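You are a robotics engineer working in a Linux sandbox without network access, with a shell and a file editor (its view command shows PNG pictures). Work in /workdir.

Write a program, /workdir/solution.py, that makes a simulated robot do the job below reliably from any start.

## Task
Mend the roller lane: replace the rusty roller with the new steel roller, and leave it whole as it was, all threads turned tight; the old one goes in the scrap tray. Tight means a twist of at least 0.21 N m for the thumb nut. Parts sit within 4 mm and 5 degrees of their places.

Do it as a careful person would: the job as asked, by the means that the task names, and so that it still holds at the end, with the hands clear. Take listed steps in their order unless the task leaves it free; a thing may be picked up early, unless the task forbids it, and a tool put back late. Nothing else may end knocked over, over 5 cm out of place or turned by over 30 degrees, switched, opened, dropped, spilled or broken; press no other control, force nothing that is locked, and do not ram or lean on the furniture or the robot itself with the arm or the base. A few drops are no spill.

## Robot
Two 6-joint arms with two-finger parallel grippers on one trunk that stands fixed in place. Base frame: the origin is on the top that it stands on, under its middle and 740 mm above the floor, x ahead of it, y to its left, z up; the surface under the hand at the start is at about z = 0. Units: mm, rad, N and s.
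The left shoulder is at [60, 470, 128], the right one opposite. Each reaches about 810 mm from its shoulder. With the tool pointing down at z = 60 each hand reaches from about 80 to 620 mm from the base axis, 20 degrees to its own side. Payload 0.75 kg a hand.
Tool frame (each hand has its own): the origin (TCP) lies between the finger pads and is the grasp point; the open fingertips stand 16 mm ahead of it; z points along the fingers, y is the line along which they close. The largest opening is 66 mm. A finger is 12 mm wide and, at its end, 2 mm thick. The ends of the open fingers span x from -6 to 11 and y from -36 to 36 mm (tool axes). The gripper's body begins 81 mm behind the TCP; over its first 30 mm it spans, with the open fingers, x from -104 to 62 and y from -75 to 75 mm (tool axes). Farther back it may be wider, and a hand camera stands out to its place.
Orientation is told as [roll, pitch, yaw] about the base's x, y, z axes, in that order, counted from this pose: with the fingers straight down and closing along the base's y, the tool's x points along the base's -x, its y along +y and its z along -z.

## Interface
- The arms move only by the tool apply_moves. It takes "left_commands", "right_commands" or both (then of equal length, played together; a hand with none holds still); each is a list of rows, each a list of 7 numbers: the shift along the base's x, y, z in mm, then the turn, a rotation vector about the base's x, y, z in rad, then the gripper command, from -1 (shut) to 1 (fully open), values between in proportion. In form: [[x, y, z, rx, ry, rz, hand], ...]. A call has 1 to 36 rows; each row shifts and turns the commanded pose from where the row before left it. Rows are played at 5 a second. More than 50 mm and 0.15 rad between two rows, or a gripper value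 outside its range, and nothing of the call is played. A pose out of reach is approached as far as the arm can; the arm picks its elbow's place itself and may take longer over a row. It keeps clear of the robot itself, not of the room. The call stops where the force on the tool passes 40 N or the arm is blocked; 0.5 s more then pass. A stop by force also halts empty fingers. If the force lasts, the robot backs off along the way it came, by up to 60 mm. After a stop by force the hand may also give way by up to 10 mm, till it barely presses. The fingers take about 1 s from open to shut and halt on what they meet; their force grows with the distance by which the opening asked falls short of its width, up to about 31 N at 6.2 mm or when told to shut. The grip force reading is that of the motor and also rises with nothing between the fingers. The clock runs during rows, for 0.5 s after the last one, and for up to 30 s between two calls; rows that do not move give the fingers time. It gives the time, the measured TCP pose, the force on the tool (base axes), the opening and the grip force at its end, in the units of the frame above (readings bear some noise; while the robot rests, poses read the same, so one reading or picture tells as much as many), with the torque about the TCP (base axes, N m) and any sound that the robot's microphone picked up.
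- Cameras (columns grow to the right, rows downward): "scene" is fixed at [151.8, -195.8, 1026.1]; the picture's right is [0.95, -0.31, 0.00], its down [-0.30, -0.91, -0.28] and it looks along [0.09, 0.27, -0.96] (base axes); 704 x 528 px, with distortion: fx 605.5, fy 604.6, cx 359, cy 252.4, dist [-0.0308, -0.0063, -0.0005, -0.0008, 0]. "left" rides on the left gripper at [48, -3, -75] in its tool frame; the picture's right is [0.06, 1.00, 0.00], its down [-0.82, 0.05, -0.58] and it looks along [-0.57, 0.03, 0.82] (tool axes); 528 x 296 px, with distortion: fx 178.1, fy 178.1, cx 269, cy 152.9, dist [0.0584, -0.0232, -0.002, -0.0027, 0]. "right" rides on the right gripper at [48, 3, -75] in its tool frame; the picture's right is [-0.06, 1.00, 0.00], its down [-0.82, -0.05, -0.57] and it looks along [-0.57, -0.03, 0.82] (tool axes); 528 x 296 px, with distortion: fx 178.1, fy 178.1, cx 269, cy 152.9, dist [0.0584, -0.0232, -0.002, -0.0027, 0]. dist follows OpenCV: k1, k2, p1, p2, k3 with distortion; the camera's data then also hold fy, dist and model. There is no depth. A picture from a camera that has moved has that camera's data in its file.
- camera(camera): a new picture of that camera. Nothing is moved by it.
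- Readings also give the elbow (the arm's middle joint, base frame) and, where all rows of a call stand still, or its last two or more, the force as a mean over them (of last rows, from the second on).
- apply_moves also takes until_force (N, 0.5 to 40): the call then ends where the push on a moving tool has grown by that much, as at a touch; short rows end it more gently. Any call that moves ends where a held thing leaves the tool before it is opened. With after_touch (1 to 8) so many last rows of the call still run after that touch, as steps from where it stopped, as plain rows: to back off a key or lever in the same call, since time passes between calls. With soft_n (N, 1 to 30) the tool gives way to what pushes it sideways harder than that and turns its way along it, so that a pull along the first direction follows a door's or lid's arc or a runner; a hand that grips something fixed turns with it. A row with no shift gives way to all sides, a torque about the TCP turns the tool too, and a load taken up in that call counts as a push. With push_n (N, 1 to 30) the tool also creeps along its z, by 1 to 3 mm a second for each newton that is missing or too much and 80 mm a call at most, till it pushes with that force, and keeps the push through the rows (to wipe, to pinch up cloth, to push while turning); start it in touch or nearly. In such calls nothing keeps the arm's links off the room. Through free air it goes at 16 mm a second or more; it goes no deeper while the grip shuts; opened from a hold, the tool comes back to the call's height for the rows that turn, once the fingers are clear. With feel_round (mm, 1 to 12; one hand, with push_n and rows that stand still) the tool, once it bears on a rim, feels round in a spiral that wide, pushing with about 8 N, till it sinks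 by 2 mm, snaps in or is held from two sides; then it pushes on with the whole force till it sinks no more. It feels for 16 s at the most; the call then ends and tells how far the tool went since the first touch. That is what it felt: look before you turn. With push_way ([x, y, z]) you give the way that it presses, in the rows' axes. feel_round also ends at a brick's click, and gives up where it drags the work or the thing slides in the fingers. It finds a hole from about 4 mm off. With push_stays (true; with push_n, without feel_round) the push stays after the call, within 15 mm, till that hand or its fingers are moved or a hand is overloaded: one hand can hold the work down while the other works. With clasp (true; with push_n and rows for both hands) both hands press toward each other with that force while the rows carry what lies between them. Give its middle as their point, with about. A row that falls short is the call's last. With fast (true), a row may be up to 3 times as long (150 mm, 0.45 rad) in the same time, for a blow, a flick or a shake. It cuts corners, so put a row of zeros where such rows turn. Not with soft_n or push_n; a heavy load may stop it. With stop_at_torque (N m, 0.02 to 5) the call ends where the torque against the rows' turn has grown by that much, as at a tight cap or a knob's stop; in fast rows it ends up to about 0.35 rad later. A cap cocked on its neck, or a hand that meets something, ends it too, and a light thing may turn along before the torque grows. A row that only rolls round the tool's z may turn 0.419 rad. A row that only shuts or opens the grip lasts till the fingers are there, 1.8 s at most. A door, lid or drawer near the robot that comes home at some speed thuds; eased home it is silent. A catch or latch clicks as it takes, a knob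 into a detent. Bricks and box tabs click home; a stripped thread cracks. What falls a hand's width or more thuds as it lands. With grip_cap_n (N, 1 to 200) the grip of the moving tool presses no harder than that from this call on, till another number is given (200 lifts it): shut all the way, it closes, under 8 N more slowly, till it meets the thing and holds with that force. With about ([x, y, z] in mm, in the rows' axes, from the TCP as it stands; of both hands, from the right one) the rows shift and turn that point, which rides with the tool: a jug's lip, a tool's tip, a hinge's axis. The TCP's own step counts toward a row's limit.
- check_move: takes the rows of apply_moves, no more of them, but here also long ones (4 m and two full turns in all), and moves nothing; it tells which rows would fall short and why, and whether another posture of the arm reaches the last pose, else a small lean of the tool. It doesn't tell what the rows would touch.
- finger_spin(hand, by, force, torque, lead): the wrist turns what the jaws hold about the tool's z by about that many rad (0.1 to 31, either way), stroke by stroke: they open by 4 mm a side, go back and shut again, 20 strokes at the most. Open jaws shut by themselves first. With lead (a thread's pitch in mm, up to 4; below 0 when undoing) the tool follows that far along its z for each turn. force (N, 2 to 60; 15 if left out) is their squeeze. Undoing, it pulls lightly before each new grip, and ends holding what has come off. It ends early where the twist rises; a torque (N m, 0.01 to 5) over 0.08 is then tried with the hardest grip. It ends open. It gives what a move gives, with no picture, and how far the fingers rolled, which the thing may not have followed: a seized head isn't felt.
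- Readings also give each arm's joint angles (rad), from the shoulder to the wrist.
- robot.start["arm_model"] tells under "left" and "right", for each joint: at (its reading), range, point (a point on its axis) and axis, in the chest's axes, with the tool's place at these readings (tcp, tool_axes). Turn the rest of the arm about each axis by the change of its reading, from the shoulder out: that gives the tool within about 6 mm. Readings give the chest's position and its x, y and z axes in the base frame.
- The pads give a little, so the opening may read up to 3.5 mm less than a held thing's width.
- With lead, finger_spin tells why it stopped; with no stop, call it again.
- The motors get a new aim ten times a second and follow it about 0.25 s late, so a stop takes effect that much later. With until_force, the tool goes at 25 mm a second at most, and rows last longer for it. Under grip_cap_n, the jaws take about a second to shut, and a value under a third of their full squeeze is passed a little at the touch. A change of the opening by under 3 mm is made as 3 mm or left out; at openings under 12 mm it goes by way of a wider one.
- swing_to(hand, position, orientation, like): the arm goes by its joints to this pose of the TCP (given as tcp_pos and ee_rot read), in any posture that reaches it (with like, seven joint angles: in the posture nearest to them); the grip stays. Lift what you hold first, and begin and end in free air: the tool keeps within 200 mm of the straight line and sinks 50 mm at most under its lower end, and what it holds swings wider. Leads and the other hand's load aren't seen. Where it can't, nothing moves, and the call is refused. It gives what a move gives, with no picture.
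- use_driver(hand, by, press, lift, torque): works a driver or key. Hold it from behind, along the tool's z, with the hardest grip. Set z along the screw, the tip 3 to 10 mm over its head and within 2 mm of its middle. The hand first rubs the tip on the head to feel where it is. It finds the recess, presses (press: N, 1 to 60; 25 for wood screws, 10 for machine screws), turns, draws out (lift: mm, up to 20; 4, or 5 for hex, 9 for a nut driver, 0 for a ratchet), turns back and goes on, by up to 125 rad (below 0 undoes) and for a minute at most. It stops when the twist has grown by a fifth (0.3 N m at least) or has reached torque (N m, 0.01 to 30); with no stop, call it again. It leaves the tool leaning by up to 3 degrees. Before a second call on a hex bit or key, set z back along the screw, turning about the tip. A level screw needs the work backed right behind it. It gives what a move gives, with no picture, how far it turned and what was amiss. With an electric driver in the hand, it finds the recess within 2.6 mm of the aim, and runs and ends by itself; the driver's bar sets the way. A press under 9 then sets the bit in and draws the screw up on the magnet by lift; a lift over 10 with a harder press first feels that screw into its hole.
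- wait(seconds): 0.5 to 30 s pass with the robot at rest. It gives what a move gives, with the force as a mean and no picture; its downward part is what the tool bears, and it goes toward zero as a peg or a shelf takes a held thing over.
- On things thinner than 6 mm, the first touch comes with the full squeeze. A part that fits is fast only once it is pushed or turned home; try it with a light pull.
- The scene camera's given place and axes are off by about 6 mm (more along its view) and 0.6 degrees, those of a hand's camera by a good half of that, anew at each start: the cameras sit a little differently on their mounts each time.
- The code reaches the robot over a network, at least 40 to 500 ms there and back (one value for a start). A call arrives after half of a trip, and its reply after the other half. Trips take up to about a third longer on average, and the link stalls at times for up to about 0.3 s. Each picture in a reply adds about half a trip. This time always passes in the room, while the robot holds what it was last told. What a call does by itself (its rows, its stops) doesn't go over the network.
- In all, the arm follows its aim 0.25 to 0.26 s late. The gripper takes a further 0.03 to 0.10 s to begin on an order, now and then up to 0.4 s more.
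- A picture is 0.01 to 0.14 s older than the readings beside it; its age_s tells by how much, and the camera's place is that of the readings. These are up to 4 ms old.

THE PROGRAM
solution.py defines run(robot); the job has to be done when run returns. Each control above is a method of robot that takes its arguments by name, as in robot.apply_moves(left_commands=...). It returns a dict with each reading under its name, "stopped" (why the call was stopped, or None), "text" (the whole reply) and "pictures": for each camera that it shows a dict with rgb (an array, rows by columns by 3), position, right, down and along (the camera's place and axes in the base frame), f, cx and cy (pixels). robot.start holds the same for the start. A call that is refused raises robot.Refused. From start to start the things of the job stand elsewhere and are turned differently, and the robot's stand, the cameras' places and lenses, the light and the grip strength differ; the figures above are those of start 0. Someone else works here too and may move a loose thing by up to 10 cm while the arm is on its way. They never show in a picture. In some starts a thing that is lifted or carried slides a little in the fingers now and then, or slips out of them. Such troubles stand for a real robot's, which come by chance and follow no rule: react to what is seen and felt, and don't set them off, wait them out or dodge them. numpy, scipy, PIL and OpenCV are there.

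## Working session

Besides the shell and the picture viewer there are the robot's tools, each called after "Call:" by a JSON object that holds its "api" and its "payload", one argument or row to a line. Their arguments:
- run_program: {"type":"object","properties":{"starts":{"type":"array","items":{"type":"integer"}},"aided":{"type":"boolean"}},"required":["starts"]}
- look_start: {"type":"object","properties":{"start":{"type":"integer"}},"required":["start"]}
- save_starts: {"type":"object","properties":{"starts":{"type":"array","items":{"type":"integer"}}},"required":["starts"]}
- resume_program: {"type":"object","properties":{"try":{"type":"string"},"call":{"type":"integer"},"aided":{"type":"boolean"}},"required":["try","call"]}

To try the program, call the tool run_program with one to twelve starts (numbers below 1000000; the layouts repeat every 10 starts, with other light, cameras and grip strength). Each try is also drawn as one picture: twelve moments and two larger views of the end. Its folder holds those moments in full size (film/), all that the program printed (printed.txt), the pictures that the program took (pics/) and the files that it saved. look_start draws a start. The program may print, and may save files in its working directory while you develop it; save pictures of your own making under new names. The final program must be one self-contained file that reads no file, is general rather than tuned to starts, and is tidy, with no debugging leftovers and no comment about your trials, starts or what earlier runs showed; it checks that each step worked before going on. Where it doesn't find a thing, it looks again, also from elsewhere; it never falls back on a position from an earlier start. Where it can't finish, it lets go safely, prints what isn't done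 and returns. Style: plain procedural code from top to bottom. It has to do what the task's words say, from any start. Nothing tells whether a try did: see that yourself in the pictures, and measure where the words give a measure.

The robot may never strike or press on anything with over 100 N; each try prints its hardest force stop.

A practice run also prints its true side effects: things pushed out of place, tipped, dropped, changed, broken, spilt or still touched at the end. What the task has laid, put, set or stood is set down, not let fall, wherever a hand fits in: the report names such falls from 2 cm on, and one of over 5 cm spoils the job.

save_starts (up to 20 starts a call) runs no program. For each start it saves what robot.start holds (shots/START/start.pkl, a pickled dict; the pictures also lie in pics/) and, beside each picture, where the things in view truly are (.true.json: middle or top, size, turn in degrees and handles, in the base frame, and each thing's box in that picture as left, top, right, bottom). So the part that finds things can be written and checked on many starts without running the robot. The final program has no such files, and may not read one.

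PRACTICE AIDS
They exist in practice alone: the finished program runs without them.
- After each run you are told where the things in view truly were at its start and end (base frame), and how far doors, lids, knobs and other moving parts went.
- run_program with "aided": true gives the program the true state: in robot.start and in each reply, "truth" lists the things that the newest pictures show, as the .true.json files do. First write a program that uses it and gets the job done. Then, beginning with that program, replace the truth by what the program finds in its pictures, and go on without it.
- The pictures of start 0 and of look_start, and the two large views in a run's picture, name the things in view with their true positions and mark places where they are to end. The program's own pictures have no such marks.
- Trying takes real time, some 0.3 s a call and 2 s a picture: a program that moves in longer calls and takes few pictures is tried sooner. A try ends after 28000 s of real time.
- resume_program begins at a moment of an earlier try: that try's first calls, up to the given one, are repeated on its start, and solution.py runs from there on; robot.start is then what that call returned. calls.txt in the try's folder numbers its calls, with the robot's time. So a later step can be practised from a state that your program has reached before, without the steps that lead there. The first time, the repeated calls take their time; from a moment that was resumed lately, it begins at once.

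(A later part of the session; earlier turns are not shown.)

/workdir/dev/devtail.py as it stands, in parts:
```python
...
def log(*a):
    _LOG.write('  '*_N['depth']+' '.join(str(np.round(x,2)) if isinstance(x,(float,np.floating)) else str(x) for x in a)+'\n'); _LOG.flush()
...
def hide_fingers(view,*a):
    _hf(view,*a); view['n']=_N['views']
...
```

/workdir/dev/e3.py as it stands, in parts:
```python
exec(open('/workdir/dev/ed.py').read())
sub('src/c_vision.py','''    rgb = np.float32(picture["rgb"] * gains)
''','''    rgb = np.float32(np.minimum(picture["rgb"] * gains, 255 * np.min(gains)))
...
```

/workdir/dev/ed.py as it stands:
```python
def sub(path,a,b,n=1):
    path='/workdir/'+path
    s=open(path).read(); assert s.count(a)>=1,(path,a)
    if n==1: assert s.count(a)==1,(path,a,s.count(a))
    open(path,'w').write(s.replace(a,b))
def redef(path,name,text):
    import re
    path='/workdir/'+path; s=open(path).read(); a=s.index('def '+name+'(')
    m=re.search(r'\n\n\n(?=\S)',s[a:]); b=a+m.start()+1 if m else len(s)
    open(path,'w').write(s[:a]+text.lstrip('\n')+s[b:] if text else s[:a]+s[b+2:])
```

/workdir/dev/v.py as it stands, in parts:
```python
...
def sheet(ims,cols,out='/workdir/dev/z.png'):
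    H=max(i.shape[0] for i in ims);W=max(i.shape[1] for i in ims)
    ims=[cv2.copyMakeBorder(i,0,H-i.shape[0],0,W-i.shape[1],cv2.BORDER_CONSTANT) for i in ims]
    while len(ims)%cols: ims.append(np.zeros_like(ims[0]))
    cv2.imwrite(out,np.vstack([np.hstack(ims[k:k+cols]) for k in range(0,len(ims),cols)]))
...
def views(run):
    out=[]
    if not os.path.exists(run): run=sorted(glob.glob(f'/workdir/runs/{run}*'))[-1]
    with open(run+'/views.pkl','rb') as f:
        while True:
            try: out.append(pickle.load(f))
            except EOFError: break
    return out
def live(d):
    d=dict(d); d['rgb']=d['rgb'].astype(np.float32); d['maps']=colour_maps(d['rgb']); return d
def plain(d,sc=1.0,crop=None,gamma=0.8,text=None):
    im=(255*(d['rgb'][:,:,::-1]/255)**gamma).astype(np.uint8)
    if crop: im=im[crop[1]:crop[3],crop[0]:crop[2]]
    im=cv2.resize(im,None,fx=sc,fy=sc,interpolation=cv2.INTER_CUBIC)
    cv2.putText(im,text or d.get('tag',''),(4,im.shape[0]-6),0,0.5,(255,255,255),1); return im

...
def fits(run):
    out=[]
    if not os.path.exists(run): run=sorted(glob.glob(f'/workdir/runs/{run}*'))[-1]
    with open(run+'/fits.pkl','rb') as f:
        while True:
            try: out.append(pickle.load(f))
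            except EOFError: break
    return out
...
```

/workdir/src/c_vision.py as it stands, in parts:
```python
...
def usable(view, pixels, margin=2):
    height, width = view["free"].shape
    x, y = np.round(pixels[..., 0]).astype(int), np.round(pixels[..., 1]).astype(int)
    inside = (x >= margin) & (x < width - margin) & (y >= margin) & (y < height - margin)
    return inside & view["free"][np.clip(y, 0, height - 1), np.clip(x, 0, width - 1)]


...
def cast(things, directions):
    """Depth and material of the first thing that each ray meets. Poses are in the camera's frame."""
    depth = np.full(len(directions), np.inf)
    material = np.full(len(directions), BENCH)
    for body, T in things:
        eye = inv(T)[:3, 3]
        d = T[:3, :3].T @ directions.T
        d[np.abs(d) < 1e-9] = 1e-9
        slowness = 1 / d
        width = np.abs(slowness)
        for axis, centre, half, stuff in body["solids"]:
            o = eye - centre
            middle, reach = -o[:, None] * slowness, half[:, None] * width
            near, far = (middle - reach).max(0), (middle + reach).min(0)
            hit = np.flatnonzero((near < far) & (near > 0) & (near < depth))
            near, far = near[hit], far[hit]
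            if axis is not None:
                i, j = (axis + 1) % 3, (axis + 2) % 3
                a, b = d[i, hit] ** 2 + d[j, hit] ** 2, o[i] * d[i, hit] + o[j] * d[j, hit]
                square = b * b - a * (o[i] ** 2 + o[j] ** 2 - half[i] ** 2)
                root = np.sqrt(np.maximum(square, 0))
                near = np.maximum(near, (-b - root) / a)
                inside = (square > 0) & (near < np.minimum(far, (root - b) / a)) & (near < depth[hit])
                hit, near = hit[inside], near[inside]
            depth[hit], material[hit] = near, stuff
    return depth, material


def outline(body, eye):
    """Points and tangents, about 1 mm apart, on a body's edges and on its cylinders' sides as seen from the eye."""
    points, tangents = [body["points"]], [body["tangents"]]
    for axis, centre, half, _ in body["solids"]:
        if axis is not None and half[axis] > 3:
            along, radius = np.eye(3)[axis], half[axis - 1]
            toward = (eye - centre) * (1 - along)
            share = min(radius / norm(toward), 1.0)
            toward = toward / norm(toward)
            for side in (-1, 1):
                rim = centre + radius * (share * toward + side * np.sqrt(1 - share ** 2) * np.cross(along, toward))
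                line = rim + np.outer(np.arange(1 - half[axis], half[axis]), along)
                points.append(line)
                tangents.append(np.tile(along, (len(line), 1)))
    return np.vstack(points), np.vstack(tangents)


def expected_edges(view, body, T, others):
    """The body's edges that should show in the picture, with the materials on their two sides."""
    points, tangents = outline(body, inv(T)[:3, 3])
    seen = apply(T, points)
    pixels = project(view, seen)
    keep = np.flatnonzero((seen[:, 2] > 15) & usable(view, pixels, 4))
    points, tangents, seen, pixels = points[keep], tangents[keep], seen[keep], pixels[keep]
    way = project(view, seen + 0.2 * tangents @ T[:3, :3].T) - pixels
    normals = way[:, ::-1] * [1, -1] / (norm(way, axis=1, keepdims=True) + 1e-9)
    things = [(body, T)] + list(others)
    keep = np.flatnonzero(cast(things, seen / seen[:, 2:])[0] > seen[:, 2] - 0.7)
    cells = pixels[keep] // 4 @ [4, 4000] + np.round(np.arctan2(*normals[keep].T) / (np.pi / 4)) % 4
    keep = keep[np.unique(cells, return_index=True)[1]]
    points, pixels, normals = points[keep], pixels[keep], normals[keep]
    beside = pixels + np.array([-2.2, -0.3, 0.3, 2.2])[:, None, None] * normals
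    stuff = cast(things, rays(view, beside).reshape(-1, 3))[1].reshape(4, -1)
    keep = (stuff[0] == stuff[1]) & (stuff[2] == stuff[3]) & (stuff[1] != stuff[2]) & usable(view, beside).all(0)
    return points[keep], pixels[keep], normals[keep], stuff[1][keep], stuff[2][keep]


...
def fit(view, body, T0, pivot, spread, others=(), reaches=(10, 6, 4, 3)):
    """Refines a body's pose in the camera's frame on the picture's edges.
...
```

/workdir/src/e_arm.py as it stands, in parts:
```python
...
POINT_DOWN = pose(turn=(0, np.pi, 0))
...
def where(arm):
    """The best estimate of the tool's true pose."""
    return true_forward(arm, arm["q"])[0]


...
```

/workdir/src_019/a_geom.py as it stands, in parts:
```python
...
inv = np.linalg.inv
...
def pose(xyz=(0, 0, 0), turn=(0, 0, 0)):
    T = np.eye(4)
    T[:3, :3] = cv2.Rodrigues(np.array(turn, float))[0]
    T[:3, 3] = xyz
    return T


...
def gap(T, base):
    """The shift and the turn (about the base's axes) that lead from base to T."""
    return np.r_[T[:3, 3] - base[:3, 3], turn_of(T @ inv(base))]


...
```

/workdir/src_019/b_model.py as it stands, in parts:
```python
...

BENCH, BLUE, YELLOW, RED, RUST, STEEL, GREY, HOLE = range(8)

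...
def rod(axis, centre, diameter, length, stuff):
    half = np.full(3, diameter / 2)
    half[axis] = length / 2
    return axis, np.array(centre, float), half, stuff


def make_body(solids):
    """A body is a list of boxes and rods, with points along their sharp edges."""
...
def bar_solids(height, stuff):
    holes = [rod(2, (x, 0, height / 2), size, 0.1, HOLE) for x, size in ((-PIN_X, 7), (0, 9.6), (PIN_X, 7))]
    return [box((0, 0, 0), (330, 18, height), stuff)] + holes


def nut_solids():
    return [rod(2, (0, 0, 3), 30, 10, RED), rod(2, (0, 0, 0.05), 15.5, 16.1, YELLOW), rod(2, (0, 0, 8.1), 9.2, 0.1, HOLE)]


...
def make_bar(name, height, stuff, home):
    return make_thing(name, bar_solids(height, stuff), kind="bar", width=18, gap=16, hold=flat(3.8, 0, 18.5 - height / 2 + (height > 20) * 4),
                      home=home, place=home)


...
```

View /workdir/dev/z.png

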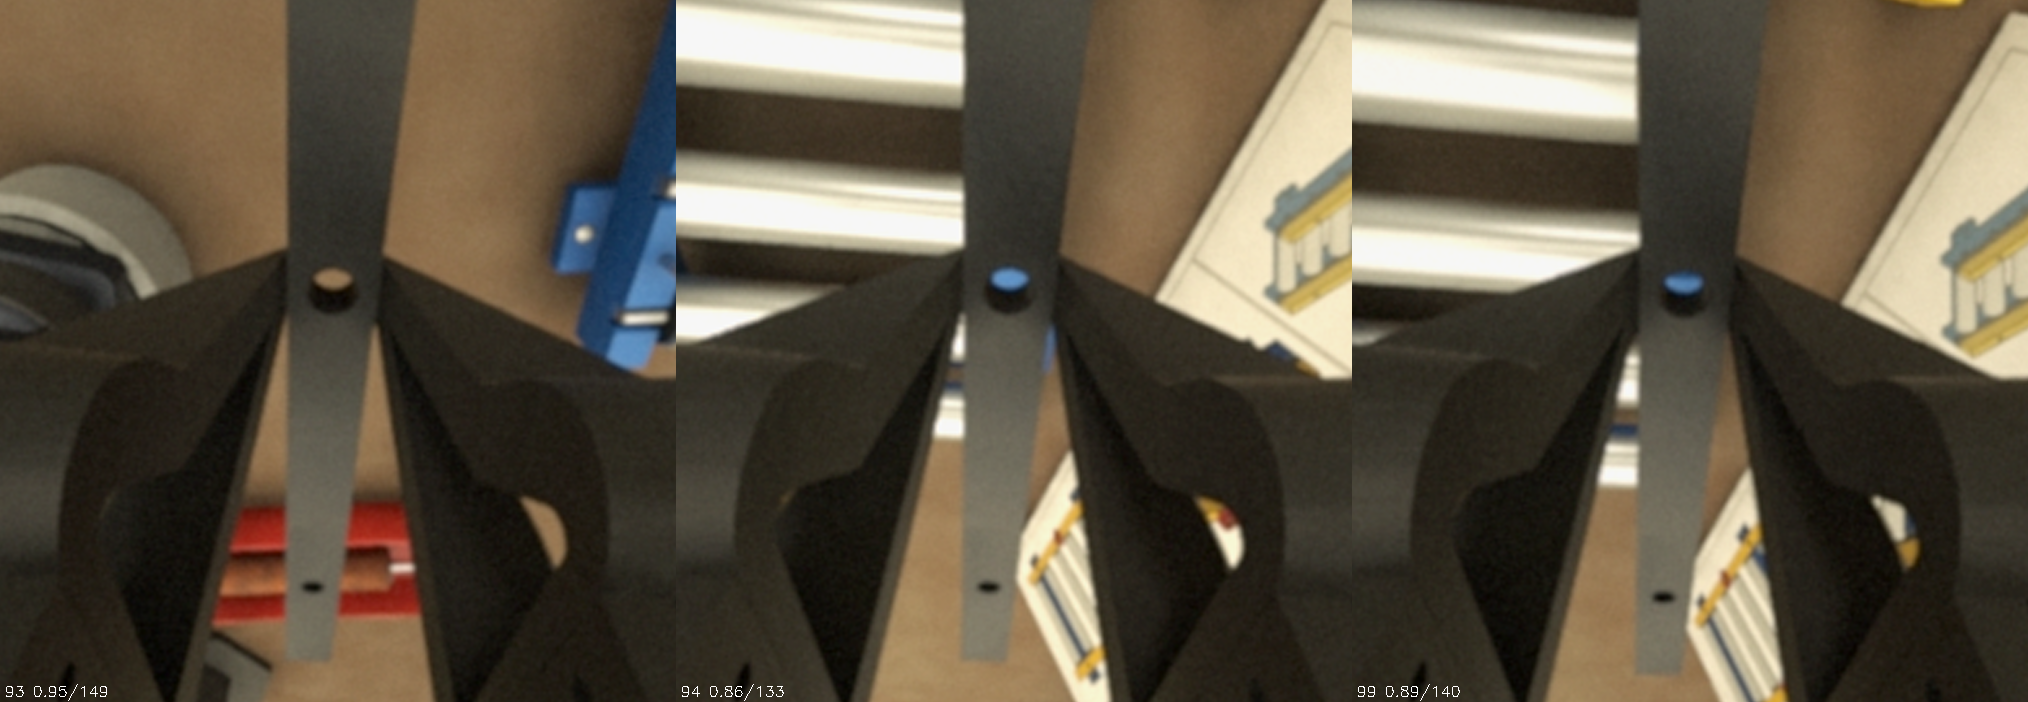

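```bash
cd /workdir && grep -h "FALLEN" runs/021_start*/log.txt | cut -c1-250 | awk '{print NR": "$0}'; grep -l slipped runs/0*/log.txt; grep -B8 -m1 "left the tool" runs/019_start14/log.txt | cut -c1-200;  grep  "CHECKPOINT" runs/019_start14/log.txt | tail -2
```

```text
1: FALLEN far thumb nut [337.6 175.3 140.   71.9] views 26 30 []
2: FALLEN far guide rail [371.4 148.5  87.7 -90.4] views 35 39 []
3: FALLEN far keeper bar [331.6 183.6 142.9 -84.9] views 43 47 []
4: FALLEN near thumb nut [134.5 156.2 140.5  66.8] views 63 67 []
5: FALLEN near guide rail [175.4 168.2 144.4 -78.2] views 71 75 []
6: FALLEN near keeper bar [122.  144.5 140.8 -83.8] views 79 83 []
7: FALLEN new roller [183.3   6.  154.3 -85.7] views 108 112 []
8: FALLEN far thumb nut [272.3 165.3 142.3  40.2] views 25 29 [([217.0, 294.0, 96.0], -111.0, 0), ([309.0, 197.0, 16.0], 166.0, 90)]
9: FALLEN far guide rail [ 451.4  165.1  142.8 -117.5] views 33 37 [([217.0, 294.0, 75.0], -111.0, 0), ([426.0, 204.0, 13.0], -110.0, 180)]
10: FALLEN far keeper bar [462.9 424.8 142.5 -60.8] views 41 45 [([217.0, 294.0, 56.0], -111.0, 0), ([534.0, 354.0, 6.0], -78.0, 180)]
11: FALLEN near thumb nut [306.4 366.9 138.7  86.2] views 57 61 [([351.0, 305.0, 8.0], -81.0, 180), ([309.0, 197.0, 16.0], 166.0, 90)]
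12: FALLEN near guide rail [ 233.7  271.9  140.  -103.6] views 65 69 [([132.0, 330.0, 13.0], -113.0, 0), ([426.0, 204.0, 13.0], -110.0, 180)]
13: FALLEN near keeper bar [ 256.6  294.   139.8 -106.6] views 73 77 [([217.0, 294.0, 56.0], -111.0, 0), ([534.0, 354.0, 6.0], -78.0, 180)]
14: FALLEN rusty roller [293.9  66.5 140.1 -19.6] views 81 85 [([299.0, 156.0, 72.0], -107.0, 97)]
15: FALLEN new roller [ 266.9   46.9  149.9 -112.1] views 96 100 [([347.0, 392.0, 45.0], -111.0, 90), ([327.0, 341.0, 45.0], -111.0, 90), ([307.0, 289.0, 45.0], -111.0, 90), ([229.0, 16.0, 16.0], -39.0, 90), ([268.0, 187.0, 45.0], -111.0, 90), ([247.0, 1
16: FALLEN far thumb nut [417.7 336.8 143.8  74.3] views 25 29 [([250.0, 234.0, 96.0], -95.0, 0), ([426.0, 284.0, 96.0], 179.0, 0)]
17: FALLEN far guide rail [144.2 159.5 149.6 -99.9] views 33 37 [([250.0, 234.0, 75.0], -95.0, 0), ([187.0, 143.0, 13.0], -98.0, 0)]
18: FALLEN far keeper bar [388.5 553.8 146.3 -63.4] views 41 45 [([250.0, 234.0, 56.0], -95.0, 0), ([429.0, 467.0, 6.0], -72.0, 0)]
19: FALLEN near thumb nut [199.9 207.7 139.4  43.4] views 61 65 [([221.0, 209.0, 10.0], -38.0, 27), ([-2553.0, -603.0, -724.0], -161.0, 90)]
20: FALLEN near guide rail [251.8 254.  183.2 -94.3] views 69 73 [([219.0, 230.0, 26.0], -97.0, 108), ([185.0, 143.0, 13.0], -97.0, 0)]
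21: FALLEN near keeper bar [531.1 514.5 136.6 -83. ] views 77 81 [([500.0, 379.0, 11.0], -88.0, 133), ([429.0, 467.0, 6.0], -72.0, 0)]
22: FALLEN rusty roller [218.8 170.8 147.  -60.8] views 85 89 [([25.0, 319.0, 16.0], 120.0, 90)]
23: FALLEN new roller [ 376.7    4.1  149.7 -135.8] views 94 98 [([347.0, 365.0, 45.0], -95.0, 90), ([342.0, 310.0, 45.0], -95.0, 90), ([338.0, 255.0, 45.0], -95.0, 90), ([376.0, -32.0, 21.0], -57.0, 86), ([328.0, 144.0, 45.0], -95.0, 90), ([323.0, 91.0,
24: FALLEN far thumb nut [369.  370.2 143.8  47.5] views 26 30 [([192.0, 199.0, 96.0], -77.0, 0), ([409.0, 382.0, 8.0], 67.0, 180)]
25: FALLEN far guide rail [418.9 398.7 102.4 -80. ] views 35 39 [([192.0, 199.0, 75.0], -77.0, 0), ([450.0, 406.0, 9.0], -81.0, 90)]
26: FALLEN far keeper bar [333.7 204.5 141.9 -77.5] views 43 47 [([192.0, 199.0, 56.0], -77.0, 0), ([358.0, 238.0, 56.0], -77.0, 0)]
27: FALLEN near thumb nut [163.3 179.6 140.2  44.1] views 59 63 [([75.0, 283.0, 8.0], 174.0, 180), ([405.0, 381.0, 8.0], 67.0, 180)]
28: FALLEN near guide rail [245.2 205.7 142.3 -77.6] views 67 71 [([192.0, 199.0, 75.0], -77.0, 0), ([450.0, 406.0, 9.0], -81.0, 90)]
29: FALLEN near keeper bar [310.5 285.8 142.8 -46.8] views 75 79 [([250.0, 236.0, 67.0], -63.0, 0), ([358.0, 238.0, 56.0], -77.0, 0)]
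30: FALLEN new roller [ 280.7  -41.8  144.8 -148.9] views 92 96 [([245.0, 352.0, 45.0], -77.0, 90), ([257.0, 298.0, 45.0], -77.0, 90), ([269.0, 244.0, 45.0], -77.0, 90), ([261.0, -34.0, 25.0], -46.0, 83), ([294.0, 137.0, 45.0], -77.0, 90), ([306.0, 83.0,
31: FALLEN far thumb nut [388.1 331.  142.5  53.9] views 25 29 [([195.0, 252.0, 96.0], -100.0, 0), ([515.0, 309.0, 8.0], 52.0, 180)]
32: FALLEN far guide rail [469.8 314.6  46.8 -90. ] views 34 38 [([195.0, 252.0, 75.0], -100.0, 0), ([472.0, 324.0, 13.0], -89.0, 0)]
33: FALLEN far keeper bar [330.7 372.6 183.4 -64.5] views 42 46 [([195.0, 252.0, 56.0], -100.0, 0), ([326.0, 518.0, 38.0], -90.0, 11)]
34: FALLEN near thumb nut [167.1 211.5 138.2  37.5] views 58 62 []
35: FALLEN near guide rail [217.7 252.1 144.6 -93.8] views 66 70 []
36: FALLEN near keeper bar [230.1 138.7 136.1 -60.1] views 86 90 [([222.0, 184.0, 67.0], -83.0, 0), ([326.0, 518.0, 38.0], -90.0, 11)]
37: FALLEN new roller [271.5 188.7 154.4  -9.5] views 103 107 [([303.0, 373.0, 45.0], -100.0, 90), ([294.0, 319.0, 45.0], -100.0, 90), ([284.0, 264.0, 45.0], -100.0, 90), ([54.0, -294.0, 16.0], -116.0, 90), ([265.0, 155.0, 45.0], -100.0, 90), ([256.0, 10
38: FALLEN far thumb nut [231.2 167.5 140.6  44.1] views 25 29 [([149.0, 191.0, 96.0], -89.0, 0), ([260.0, 168.0, 8.0], 150.0, 0)]
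39: FALLEN far guide rail [375.7 325.5 143.7 -66.1] views 33 37 [([149.0, 191.0, 75.0], -89.0, 0), ([447.0, 246.0, 13.0], -83.0, 0)]
40: FALLEN far keeper bar [356.7 242.7 143.5 -83.5] views 41 45 [([149.0, 191.0, 56.0], -89.0, 0), ([320.0, 190.0, 107.0], -89.0, 13)]
41: FALLEN near thumb nut [160.6 120.3 137.5  35.6] views 57 61 [([167.0, 135.0, 60.0], -90.0, 88), ([260.0, 168.0, 8.0], 150.0, 0)]
42: FALLEN near guide rail [147.4 197.2 182.8 -88.1] views 65 69 [([148.0, 191.0, 75.0], -89.0, 0), ([447.0, 246.0, 13.0], -83.0, 0)]
43: FALLEN near keeper bar [324.2 354.9 183.7 -73. ] views 73 77 [([263.0, 287.0, 67.0], -98.0, 0), ([323.0, 191.0, 107.0], -90.0, 17)]
44: FALLEN new roller [ 338.5   -6.3  148.6 -127.9] views 84 88 [([232.0, 330.0, 45.0], -89.0, 90), ([233.0, 274.0, 45.0], -89.0, 90), ([234.0, 220.0, 45.0], -89.0, 90), ([370.0, -38.0, 22.0], -58.0, 85), ([236.0, 109.0, 45.0], -89.0, 90), ([237.0, 54.0,
45: FALLEN far thumb nut [414.9 303.5 141.9  90.3] views 26 30 [([201.0, 292.0, 96.0], -94.0, 0), ([401.0, 290.0, 8.0], 20.0, 180)]
46: FALLEN far guide rail [434.8 376.1 143.5 -96.3] views 34 38 [([201.0, 292.0, 75.0], -94.0, 0), ([441.0, 298.0, 9.0], -103.0, 90)]
47: FALLEN far keeper bar [102.5 141.9 145.5 -89.8] views 42 46 [([201.0, 292.0, 56.0], -94.0, 0), ([101.0, 132.0, 6.0], -90.0, 0)]
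48: FALLEN near thumb nut [194.7 285.4 139.9  85.5] views 58 62 [([201.0, 292.0, 104.0], -155.0, 0), ([402.0, 289.0, 8.0], -22.0, 180)]
49: FALLEN rusty roller [121.5 147.1 143.  -83.4] views 70 74 [([126.0, 135.0, 16.0], 1.0, 90)]
50: FALLEN new roller [ 315.8   65.7  148.3 -105.3] views 79 83 [([296.0, 423.0, 45.0], -94.0, 90), ([292.0, 368.0, 45.0], -94.0, 90), ([289.0, 314.0, 45.0], -94.0, 90), ([303.0, 19.0, 16.0], -34.0, 90), ([281.0, 204.0, 45.0], -94.0, 90), ([278.0, 149.0,
runs/012_start4/log.txt
runs/021_start0/log.txt
runs/021_start1/log.txt
runs/021_start2/log.txt
runs/021_start3/log.txt
runs/021_start6/log.txt
runs/021_start7/log.txt
runs/021_start8/log.txt
runs/025_start28/log.txt
CHECKPOINT 32 failed t 93.7 cpu 7
```

```bash
cd /workdir && grep -B14 -A3 -m1 "left the tool" runs/012_start4/log.txt | cut -c1-200;  tail -5 runs/012_start4/calls.txt | cut -c1-300; tail -14 runs/025_start28/calls.txt | cut -c1-200; cat runs/025_start28/printed.txt; grep -h "hold ok\|hold FAILED" runs/025_start*/log.txt runs/019*/log.txt | awk '{print $3}' | sort | uniq -c
```

```text
CHECKPOINT 350 near thumb nut t 496.9 cpu 18
free_spot near guide rail [c350]
 -> [ 350.  530.   13. -140.]
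pick_up left near guide rail [c350]
  approach left near guide rail [c350]
    v54 locate lane ok 0.78/371 at [163.4 115.8 150.8 -65.9] corr [-0.  -0.4 -0.7 -0.   0.1  0.1] thing [-0.   0.1  0.  -0. ]
    v55 locate lane ok 0.80/366 at [157.6 114.5 122.5 -65.5] corr [-0.3  0.   0.   0.   0.  -0. ] thing [0.1 0.  0.  0. ]
    settle 3 [-0.1  0.1  1.1  0.   0.2  0. ]
    v56 locate lane ok 0.79/325 at [157.7 111.8  90.2 -65.2] corr [ 0.4 -0.   0.1 -0.  -0.  -0. ] thing [-0.1  0.   0.  -0. ]
    settle 4 [ 0.2 -0.1  0.5 -0.1  0.1  0.2]
  grip 0 F=[-0.6, 3.5, -0.6] T=[-0.13, -0.03, -0.04] o=17.8 g=32.3
  lift left near guide rail [c366]
    v57 hold ok 0.95/152 [-0.8  0.1 -0.3  0.1 -0.  -0.1]
set_down left [ 350.  530.   13. -140.] [c369]
  STOPPED stopped in row 13 (left hand): the held thing left the tool; the commanded pose is now the measured one
TROUBLE set_down the near guide rail slipped out of the fingers
366 523.2 s apply_moves
367 524.7 s apply_moves
368 527.0 s apply_moves
369 527.2 s camera
370 531.2 s apply_moves
347 548.0 s apply_moves
348 548.1 s camera
349 549.6 s apply_moves
350 550.8 s apply_moves
351 554.0 s apply_moves
352 555.6 s apply_moves
353 560.0 s apply_moves
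354 560.1 s camera
355 562.2 s apply_moves
356 562.3 s camera
357 567.6 s apply_moves
358 567.8 s camera
359 570.8 s apply_moves
360 571.0 s camera
the near guide rail slipped out of the fingers
    757 ok
```

```bash
cd /workdir && python3 - <<'E'
import re,glob,numpy as np
for f in sorted(glob.glob('runs/025_start*/log.txt')+glob.glob('runs/019*/log.txt')):
    cur=None;out=[];prev=None
    for l in open(f):
        m=re.match(r'\s*lift (\w+) (.*) \[c',l)
        if m: cur=m.group(2); prev=np.zeros(6)
        m=re.match(r'\s*v(\d+) hold (\w+) \S+ \[(.*)\]',l)
        if m:
            v=np.array(m.group(3).split(),float)
            d=v-prev; prev=v
            if abs(d[[0,2]]).max()>2.9 or abs(d[3:]).max()>2.5 or m.group(2)!='ok': out.append(f"{cur} v{m.group(1)} {m.group(2)} {np.round(d,1)}")
    print(f,*out,sep='\n   ')
E
```

```text
runs/019_start11/log.txt
runs/019_start12/log.txt
   new roller v84 ok [-1.6 -0.3  0.5  0.  -3.6 -0.8]
   new roller v93 ok [-0.1  0.  -0.2  0.  -5.5 -0.2]
   new roller v94 ok [ 0.2  0.  -0.2  0.  -3.9 -0.3]
   new roller v95 ok [-0.1  0.  -0.3  0.  -3.7  0. ]
   new roller v96 ok [ 0.6  0.  -0.2  0.  -5.1  0. ]
   new roller v97 ok [-0.3  0.  -0.6  0.  -5.8 -0.2]
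runs/019_start13/log.txt
runs/019_start14/log.txt
runs/019_start15/log.txt
runs/019_start16/log.txt
   new roller v82 ok [-1.2  0.3  1.  -0.  -4.2  0.1]
   new roller v83 ok [ 2.4 -0.4 -1.3  0.   3.7 -0.6]
   near keeper bar v127 ok [-0.   0.  -0.2 -0.  -5.2  0.4]
runs/019_start17/log.txt
   new roller v86 ok [ 0.  -0.1  0.   0.  -3.5 -0.1]
   near thumb nut v134 ok [ 1.1 -0.1  2.8  0.   3.2  0. ]
runs/019_start18/log.txt
runs/025_start20/log.txt
   far keeper bar v37 ok [-2.2  0.1 -0.2  0.3  4.  -0. ]
runs/025_start21/log.txt
   new roller v89 ok [-1.4 -0.3  2.6  0.  -3.8 -0.3]
runs/025_start22/log.txt
runs/025_start23/log.txt
runs/025_start24/log.txt
   near guide rail v114 ok [ 1.000e-01  0.000e+00  4.000e-01 -2.000e-01  4.000e-01 -1.799e+02]
runs/025_start25/log.txt
runs/025_start26/log.txt
   near thumb nut v51 ok [0.5 0.  3.4 0.1 3.6 0. ]
   near keeper bar v113 ok [-2.9  0.1  0.5  0.   0.4  0.1]
runs/025_start27/log.txt
runs/025_start28/log.txt
runs/025_start29/log.txt
   rusty roller v79 ok [0.3 0.  3.9 0.  0.8 0.1]
   new roller v85 ok [ 3.3 -0.7  0.6  0.  -2.  -0.4]
   new roller v92 ok [ 0.2  0.5  3.5 -0.  -5.2  0.7]
   new roller v93 ok [ 0.3 -0.7 -2.2  0.   3.8 -1.1]
runs/025_start4/log.txt
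   far guide rail v32 ok [ 0.   0.   3.6  0.   0.2 -0.2]
runs/025_start5/log.txt
   far keeper bar v36 ok [-0.7  0.1  0.4  0.2  4.6 -0.5]
   rusty roller v75 ok [-0.8 -0.1 -3.1 -0.  -0.9  0.2]
```

```bash
cd /workdir && cat > dev/t2.py <<'E'
exec(open('/workdir/dev/v.py').read())
ims=[]
for r,a in (('runs/021_start7',41),('runs/021_start2',69),('runs/021_start3',75),('runs/021_start1',81)):
    V=views(r); ims+=[plain(V[a+k],0.9) for k in range(4)]
sheet(ims,4)
E
python3 dev/t2.py
```

```text
(no output)
```

View /workdir/dev/z.png

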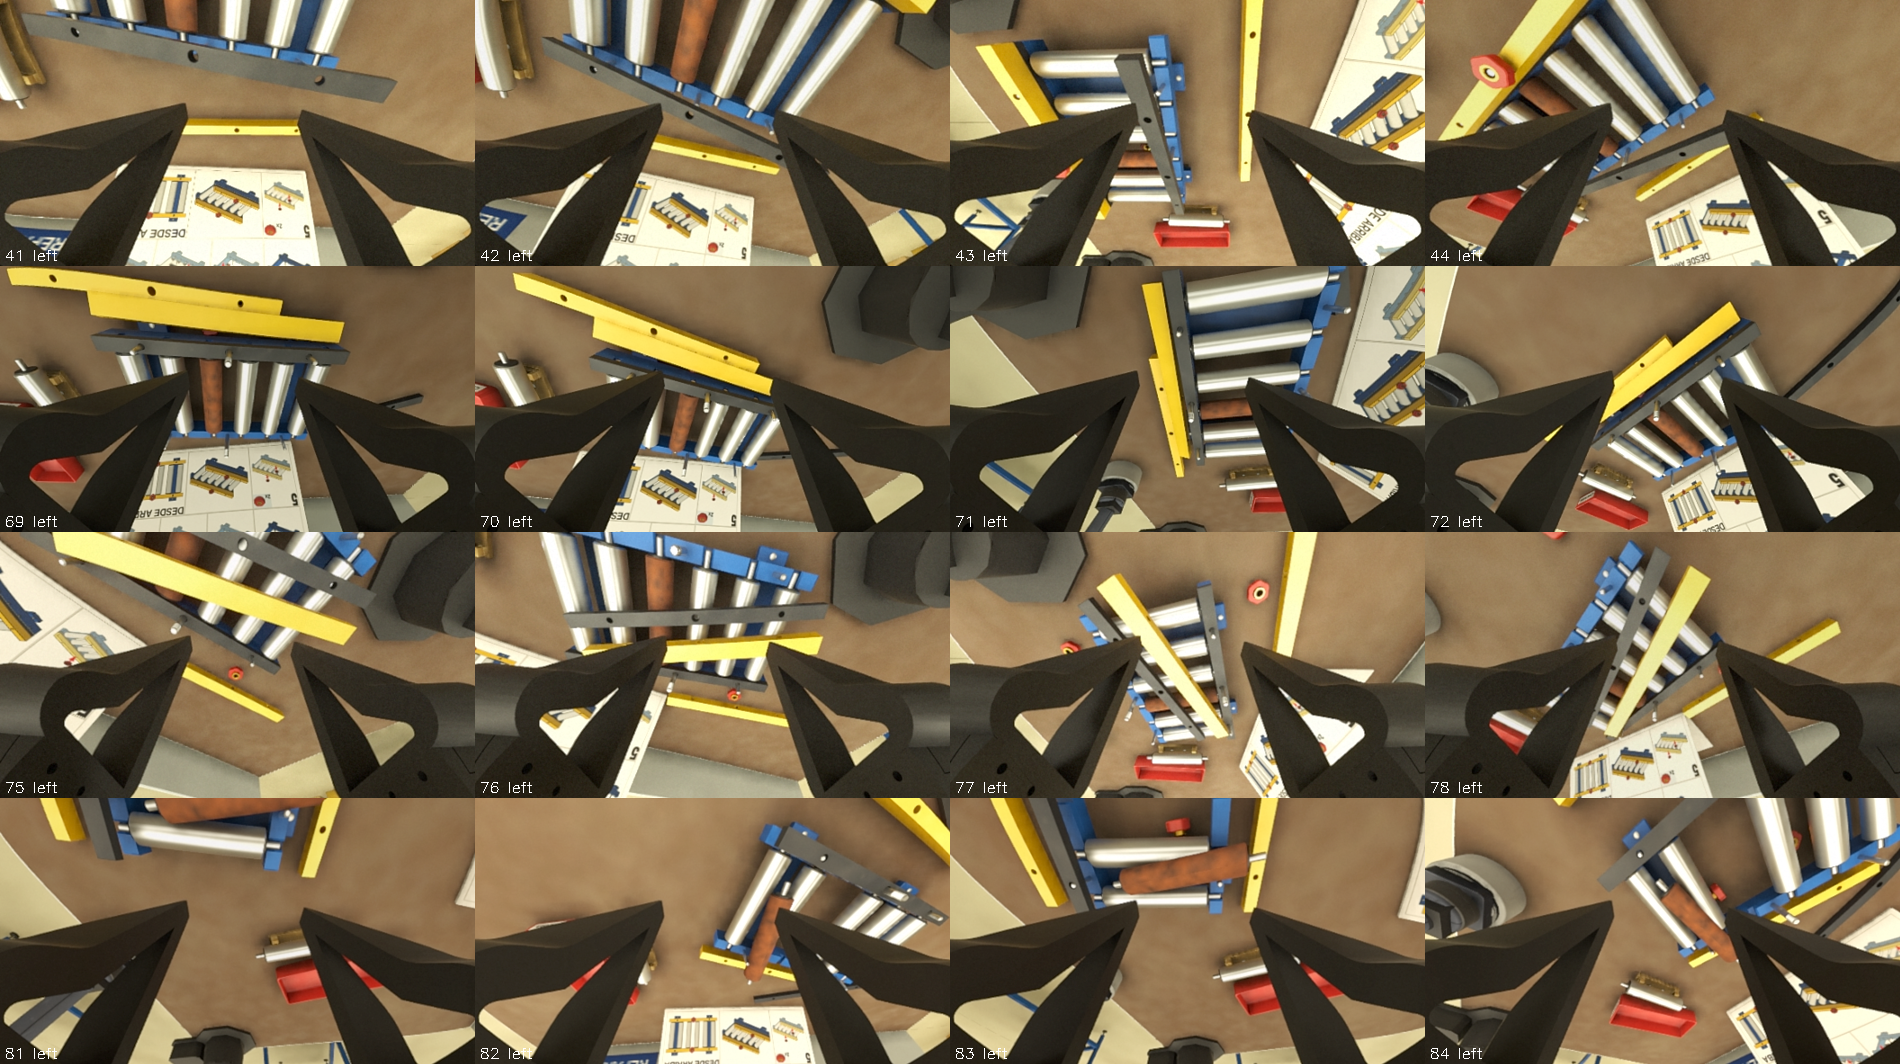

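```bash
cd /workdir && rm -rf src_025 && cp -r src src_025 && cat > dev/e1.py <<'E'
exec(open('/workdir/dev/ed.py').read())
sub('src/b_model.py','holes = [rod(2, (x, 0, height / 2), size, 0.1, HOLE)','holes = [rod(2, (x, 0, 0), size, height + 0.1, HOLE)')
sub('src/b_model.py','rod(2, (0, 0, 8.1), 9.2, 0.1, HOLE)]','rod(2, (0, 0, 0.05), 9.2, 16.2, HOLE)]')
sub('src/b_model.py','BENCH, BLUE, YELLOW, RED, RUST, STEEL, GREY, HOLE = range(8)','BENCH, BLUE, YELLOW, RED, RUST, STEEL, GREY, HOLE, BEYOND = range(9)')
sub('src/c_vision.py','''                inside = (square > 0) & (near < np.minimum(far, (root - b) / a)) & (near < depth[hit])
                hit, near = hit[inside], near[inside]
''','''                inside = (square > 0) & (near < np.minimum(far, (root - b) / a)) & (near < depth[hit])
                if stuff == HOLE:
                    stuff = np.where(far < (root - b) / a, BEYOND, HOLE)[inside]
                hit, near = hit[inside], near[inside]
''')
sub('src/c_vision.py','''    keep = (stuff[0] == stuff[1]) & (stuff[2] == stuff[3]) & (stuff[1] != stuff[2]) & usable(view, beside).all(0)
''','''    keep = (stuff[0] == stuff[1]) & (stuff[2] == stuff[3]) & (stuff[1] != stuff[2])
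    keep &= (usable(view, beside) & (stuff != BEYOND)).all(0)
''')
sub('src/c_vision.py','''        if axis is not None and half[axis] > 3:
''','''        if axis is not None and half[axis] > 3 and stuff != HOLE:
''')
sub('src/c_vision.py','''    for axis, centre, half, _ in body["solids"]:
        if axis is not None and half''','''    for axis, centre, half, stuff in body["solids"]:
        if axis is not None and half''')
E
python3 dev/e1.py && cat > dev/t3.py <<'E'
exec(open('/workdir/dev/v.py').read())
import re
def conv(sol):
    out=[]
    for a,c,h,s in sol:
        if s==HOLE and h[2]<0.2:
            host=[o for o in sol if o[3] in(YELLOW,GREY) and abs(o[1][2]+o[2][2]-c[2])<0.2 and abs(o[1][1]-c[1])<1][0]
            c=c.copy();h=h.copy(); c[2]=host[1][2]; h[2]=host[2][2]+0.05
        out.append((a,c,h,s))
    return out
res=[]
for r in sorted(glob.glob('/workdir/runs/025_start*')):
    V=views(r);F=fits(r); row=[]
    for n,sol,T0,piv,spread,others,reaches,rr in F:
        if len(sol)==4 and np.ndim(spread)==1 and spread[1]==0.7 and sol[0][3]==GREY:
            v=live(V[n]); v['free']=np.ones_like(v['free'])
            tool=V[n]['tool']; hide_fingers(v,V[n]['mount'],17.8)
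            part=make_bar('k',12,GREY,None); eye=inv(V[n]['mount'])
            if not row or n!=last+1: cur=inv(V[n]['mount']@T0)[:3,3]*0; T=T0
            q=fit(v,make_body(conv(sol)),T,T@pose(),[3,0.7,3,0.017,0.07,0.012],[(make_body(conv(s)),t) for s,t in others]); T=q['T']; last=n
            ih=inv(part['hold']@POINT_DOWN)
            row.append(f"{n}:{gap(V[n]['mount']@rr['T'],ih)[0]:.1f}/{gap(V[n]['mount']@T,ih)[0]:.1f}")
    print(r[-7:],*row)
E
python3 dev/t3.py
```

```text
start20 37:-2.2/-2.1 38:-2.2/-2.2 64:0.1/0.2 65:0.1/0.2 98:0.3/0.3 99:0.4/0.5 100:0.5/0.5 101:0.5/0.6 113:0.4/0.5 114:0.3/0.6 115:0.5/0.6
start21 36:-1.4/-1.3 37:-1.4/-1.4 62:-1.0/-1.0 63:-1.0/-1.0 96:1.0/1.0 97:1.1/1.1 98:1.2/1.3 110:0.7/0.7 111:0.5/0.6 112:0.6/0.6
start22 36:0.0/0.1 37:-0.1/-0.1 62:-0.7/-0.7 63:-0.8/-0.8 97:-0.0/0.0 98:0.0/0.2 99:0.2/0.3 100:0.3/0.3 112:-0.3/-0.2 113:-0.3/-0.2 114:-0.2/-0.0
start23 36:-0.9/-0.8 37:-0.9/-0.8 66:-1.6/-1.5 67:-2.0/-1.9 94:-2.2/-2.1 95:-2.2/-2.1 96:-1.9/-1.8 108:1.2/1.3 109:0.9/0.9 110:1.3/1.3
start24 38:-1.1/-1.0 39:-1.1/-1.1 65:-0.9/-0.8 66:-0.8/-0.8 93:-0.2/-0.2 94:0.0/0.1 95:0.1/0.1 107:1.2/1.3 108:1.6/1.6 109:1.3/1.3
start25 36:-0.4/-0.2 37:-0.4/-0.4 62:-2.6/0.3 63:-0.2/0.1 93:0.0/0.0 94:-2.8/-0.3 95:-3.2/-0.2 96:-3.2/0.0 97:-4.0/-0.3 98:-3.2/-0.3 99:-3.2/-0.2 111:1.4/1.4 112:1.5/1.6 113:1.5/1.6
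start26 36:-0.3/-0.2 37:-2.1/-0.5 62:-0.7/-0.5 63:-1.0/-1.0 97:-0.8/-0.8 98:-1.8/-0.6 99:-0.7/-0.6 111:0.2/0.2 112:0.7/0.5 113:-2.2/0.6
start27 36:0.3/0.5 37:0.0/0.1 62:0.2/0.1 63:-0.0/0.0 91:0.5/0.7 92:1.1/1.2 93:1.1/1.2 105:0.3/0.4 106:1.8/1.7 107:0.6/0.6
start28 42:-0.4/-0.3 43:-0.5/-0.5
start29 38:1.0/1.0 39:1.0/1.0 65:0.4/0.4 66:0.3/0.4 99:0.5/0.5 100:0.4/0.4 101:0.4/0.5 113:-0.7/-0.7 114:-0.6/-0.5 115:-0.6/-0.6
_start4 37:1.2/1.2 38:1.4/1.4 64:-0.3/-0.2 65:-0.7/-0.6 98:0.3/0.3 99:0.2/0.2 100:1.2/1.3 112:0.2/0.3 113:0.2/0.3 114:0.4/0.5
_start5 36:-0.7/-0.6 37:-1.0/-1.0 62:-0.2/-0.2 63:-0.4/-0.3 90:-0.8/-0.8 91:-0.9/-0.9 92:-0.8/-0.8 107:-1.3/-1.3 108:-1.0/-0.9 109:-1.0/-1.0
```

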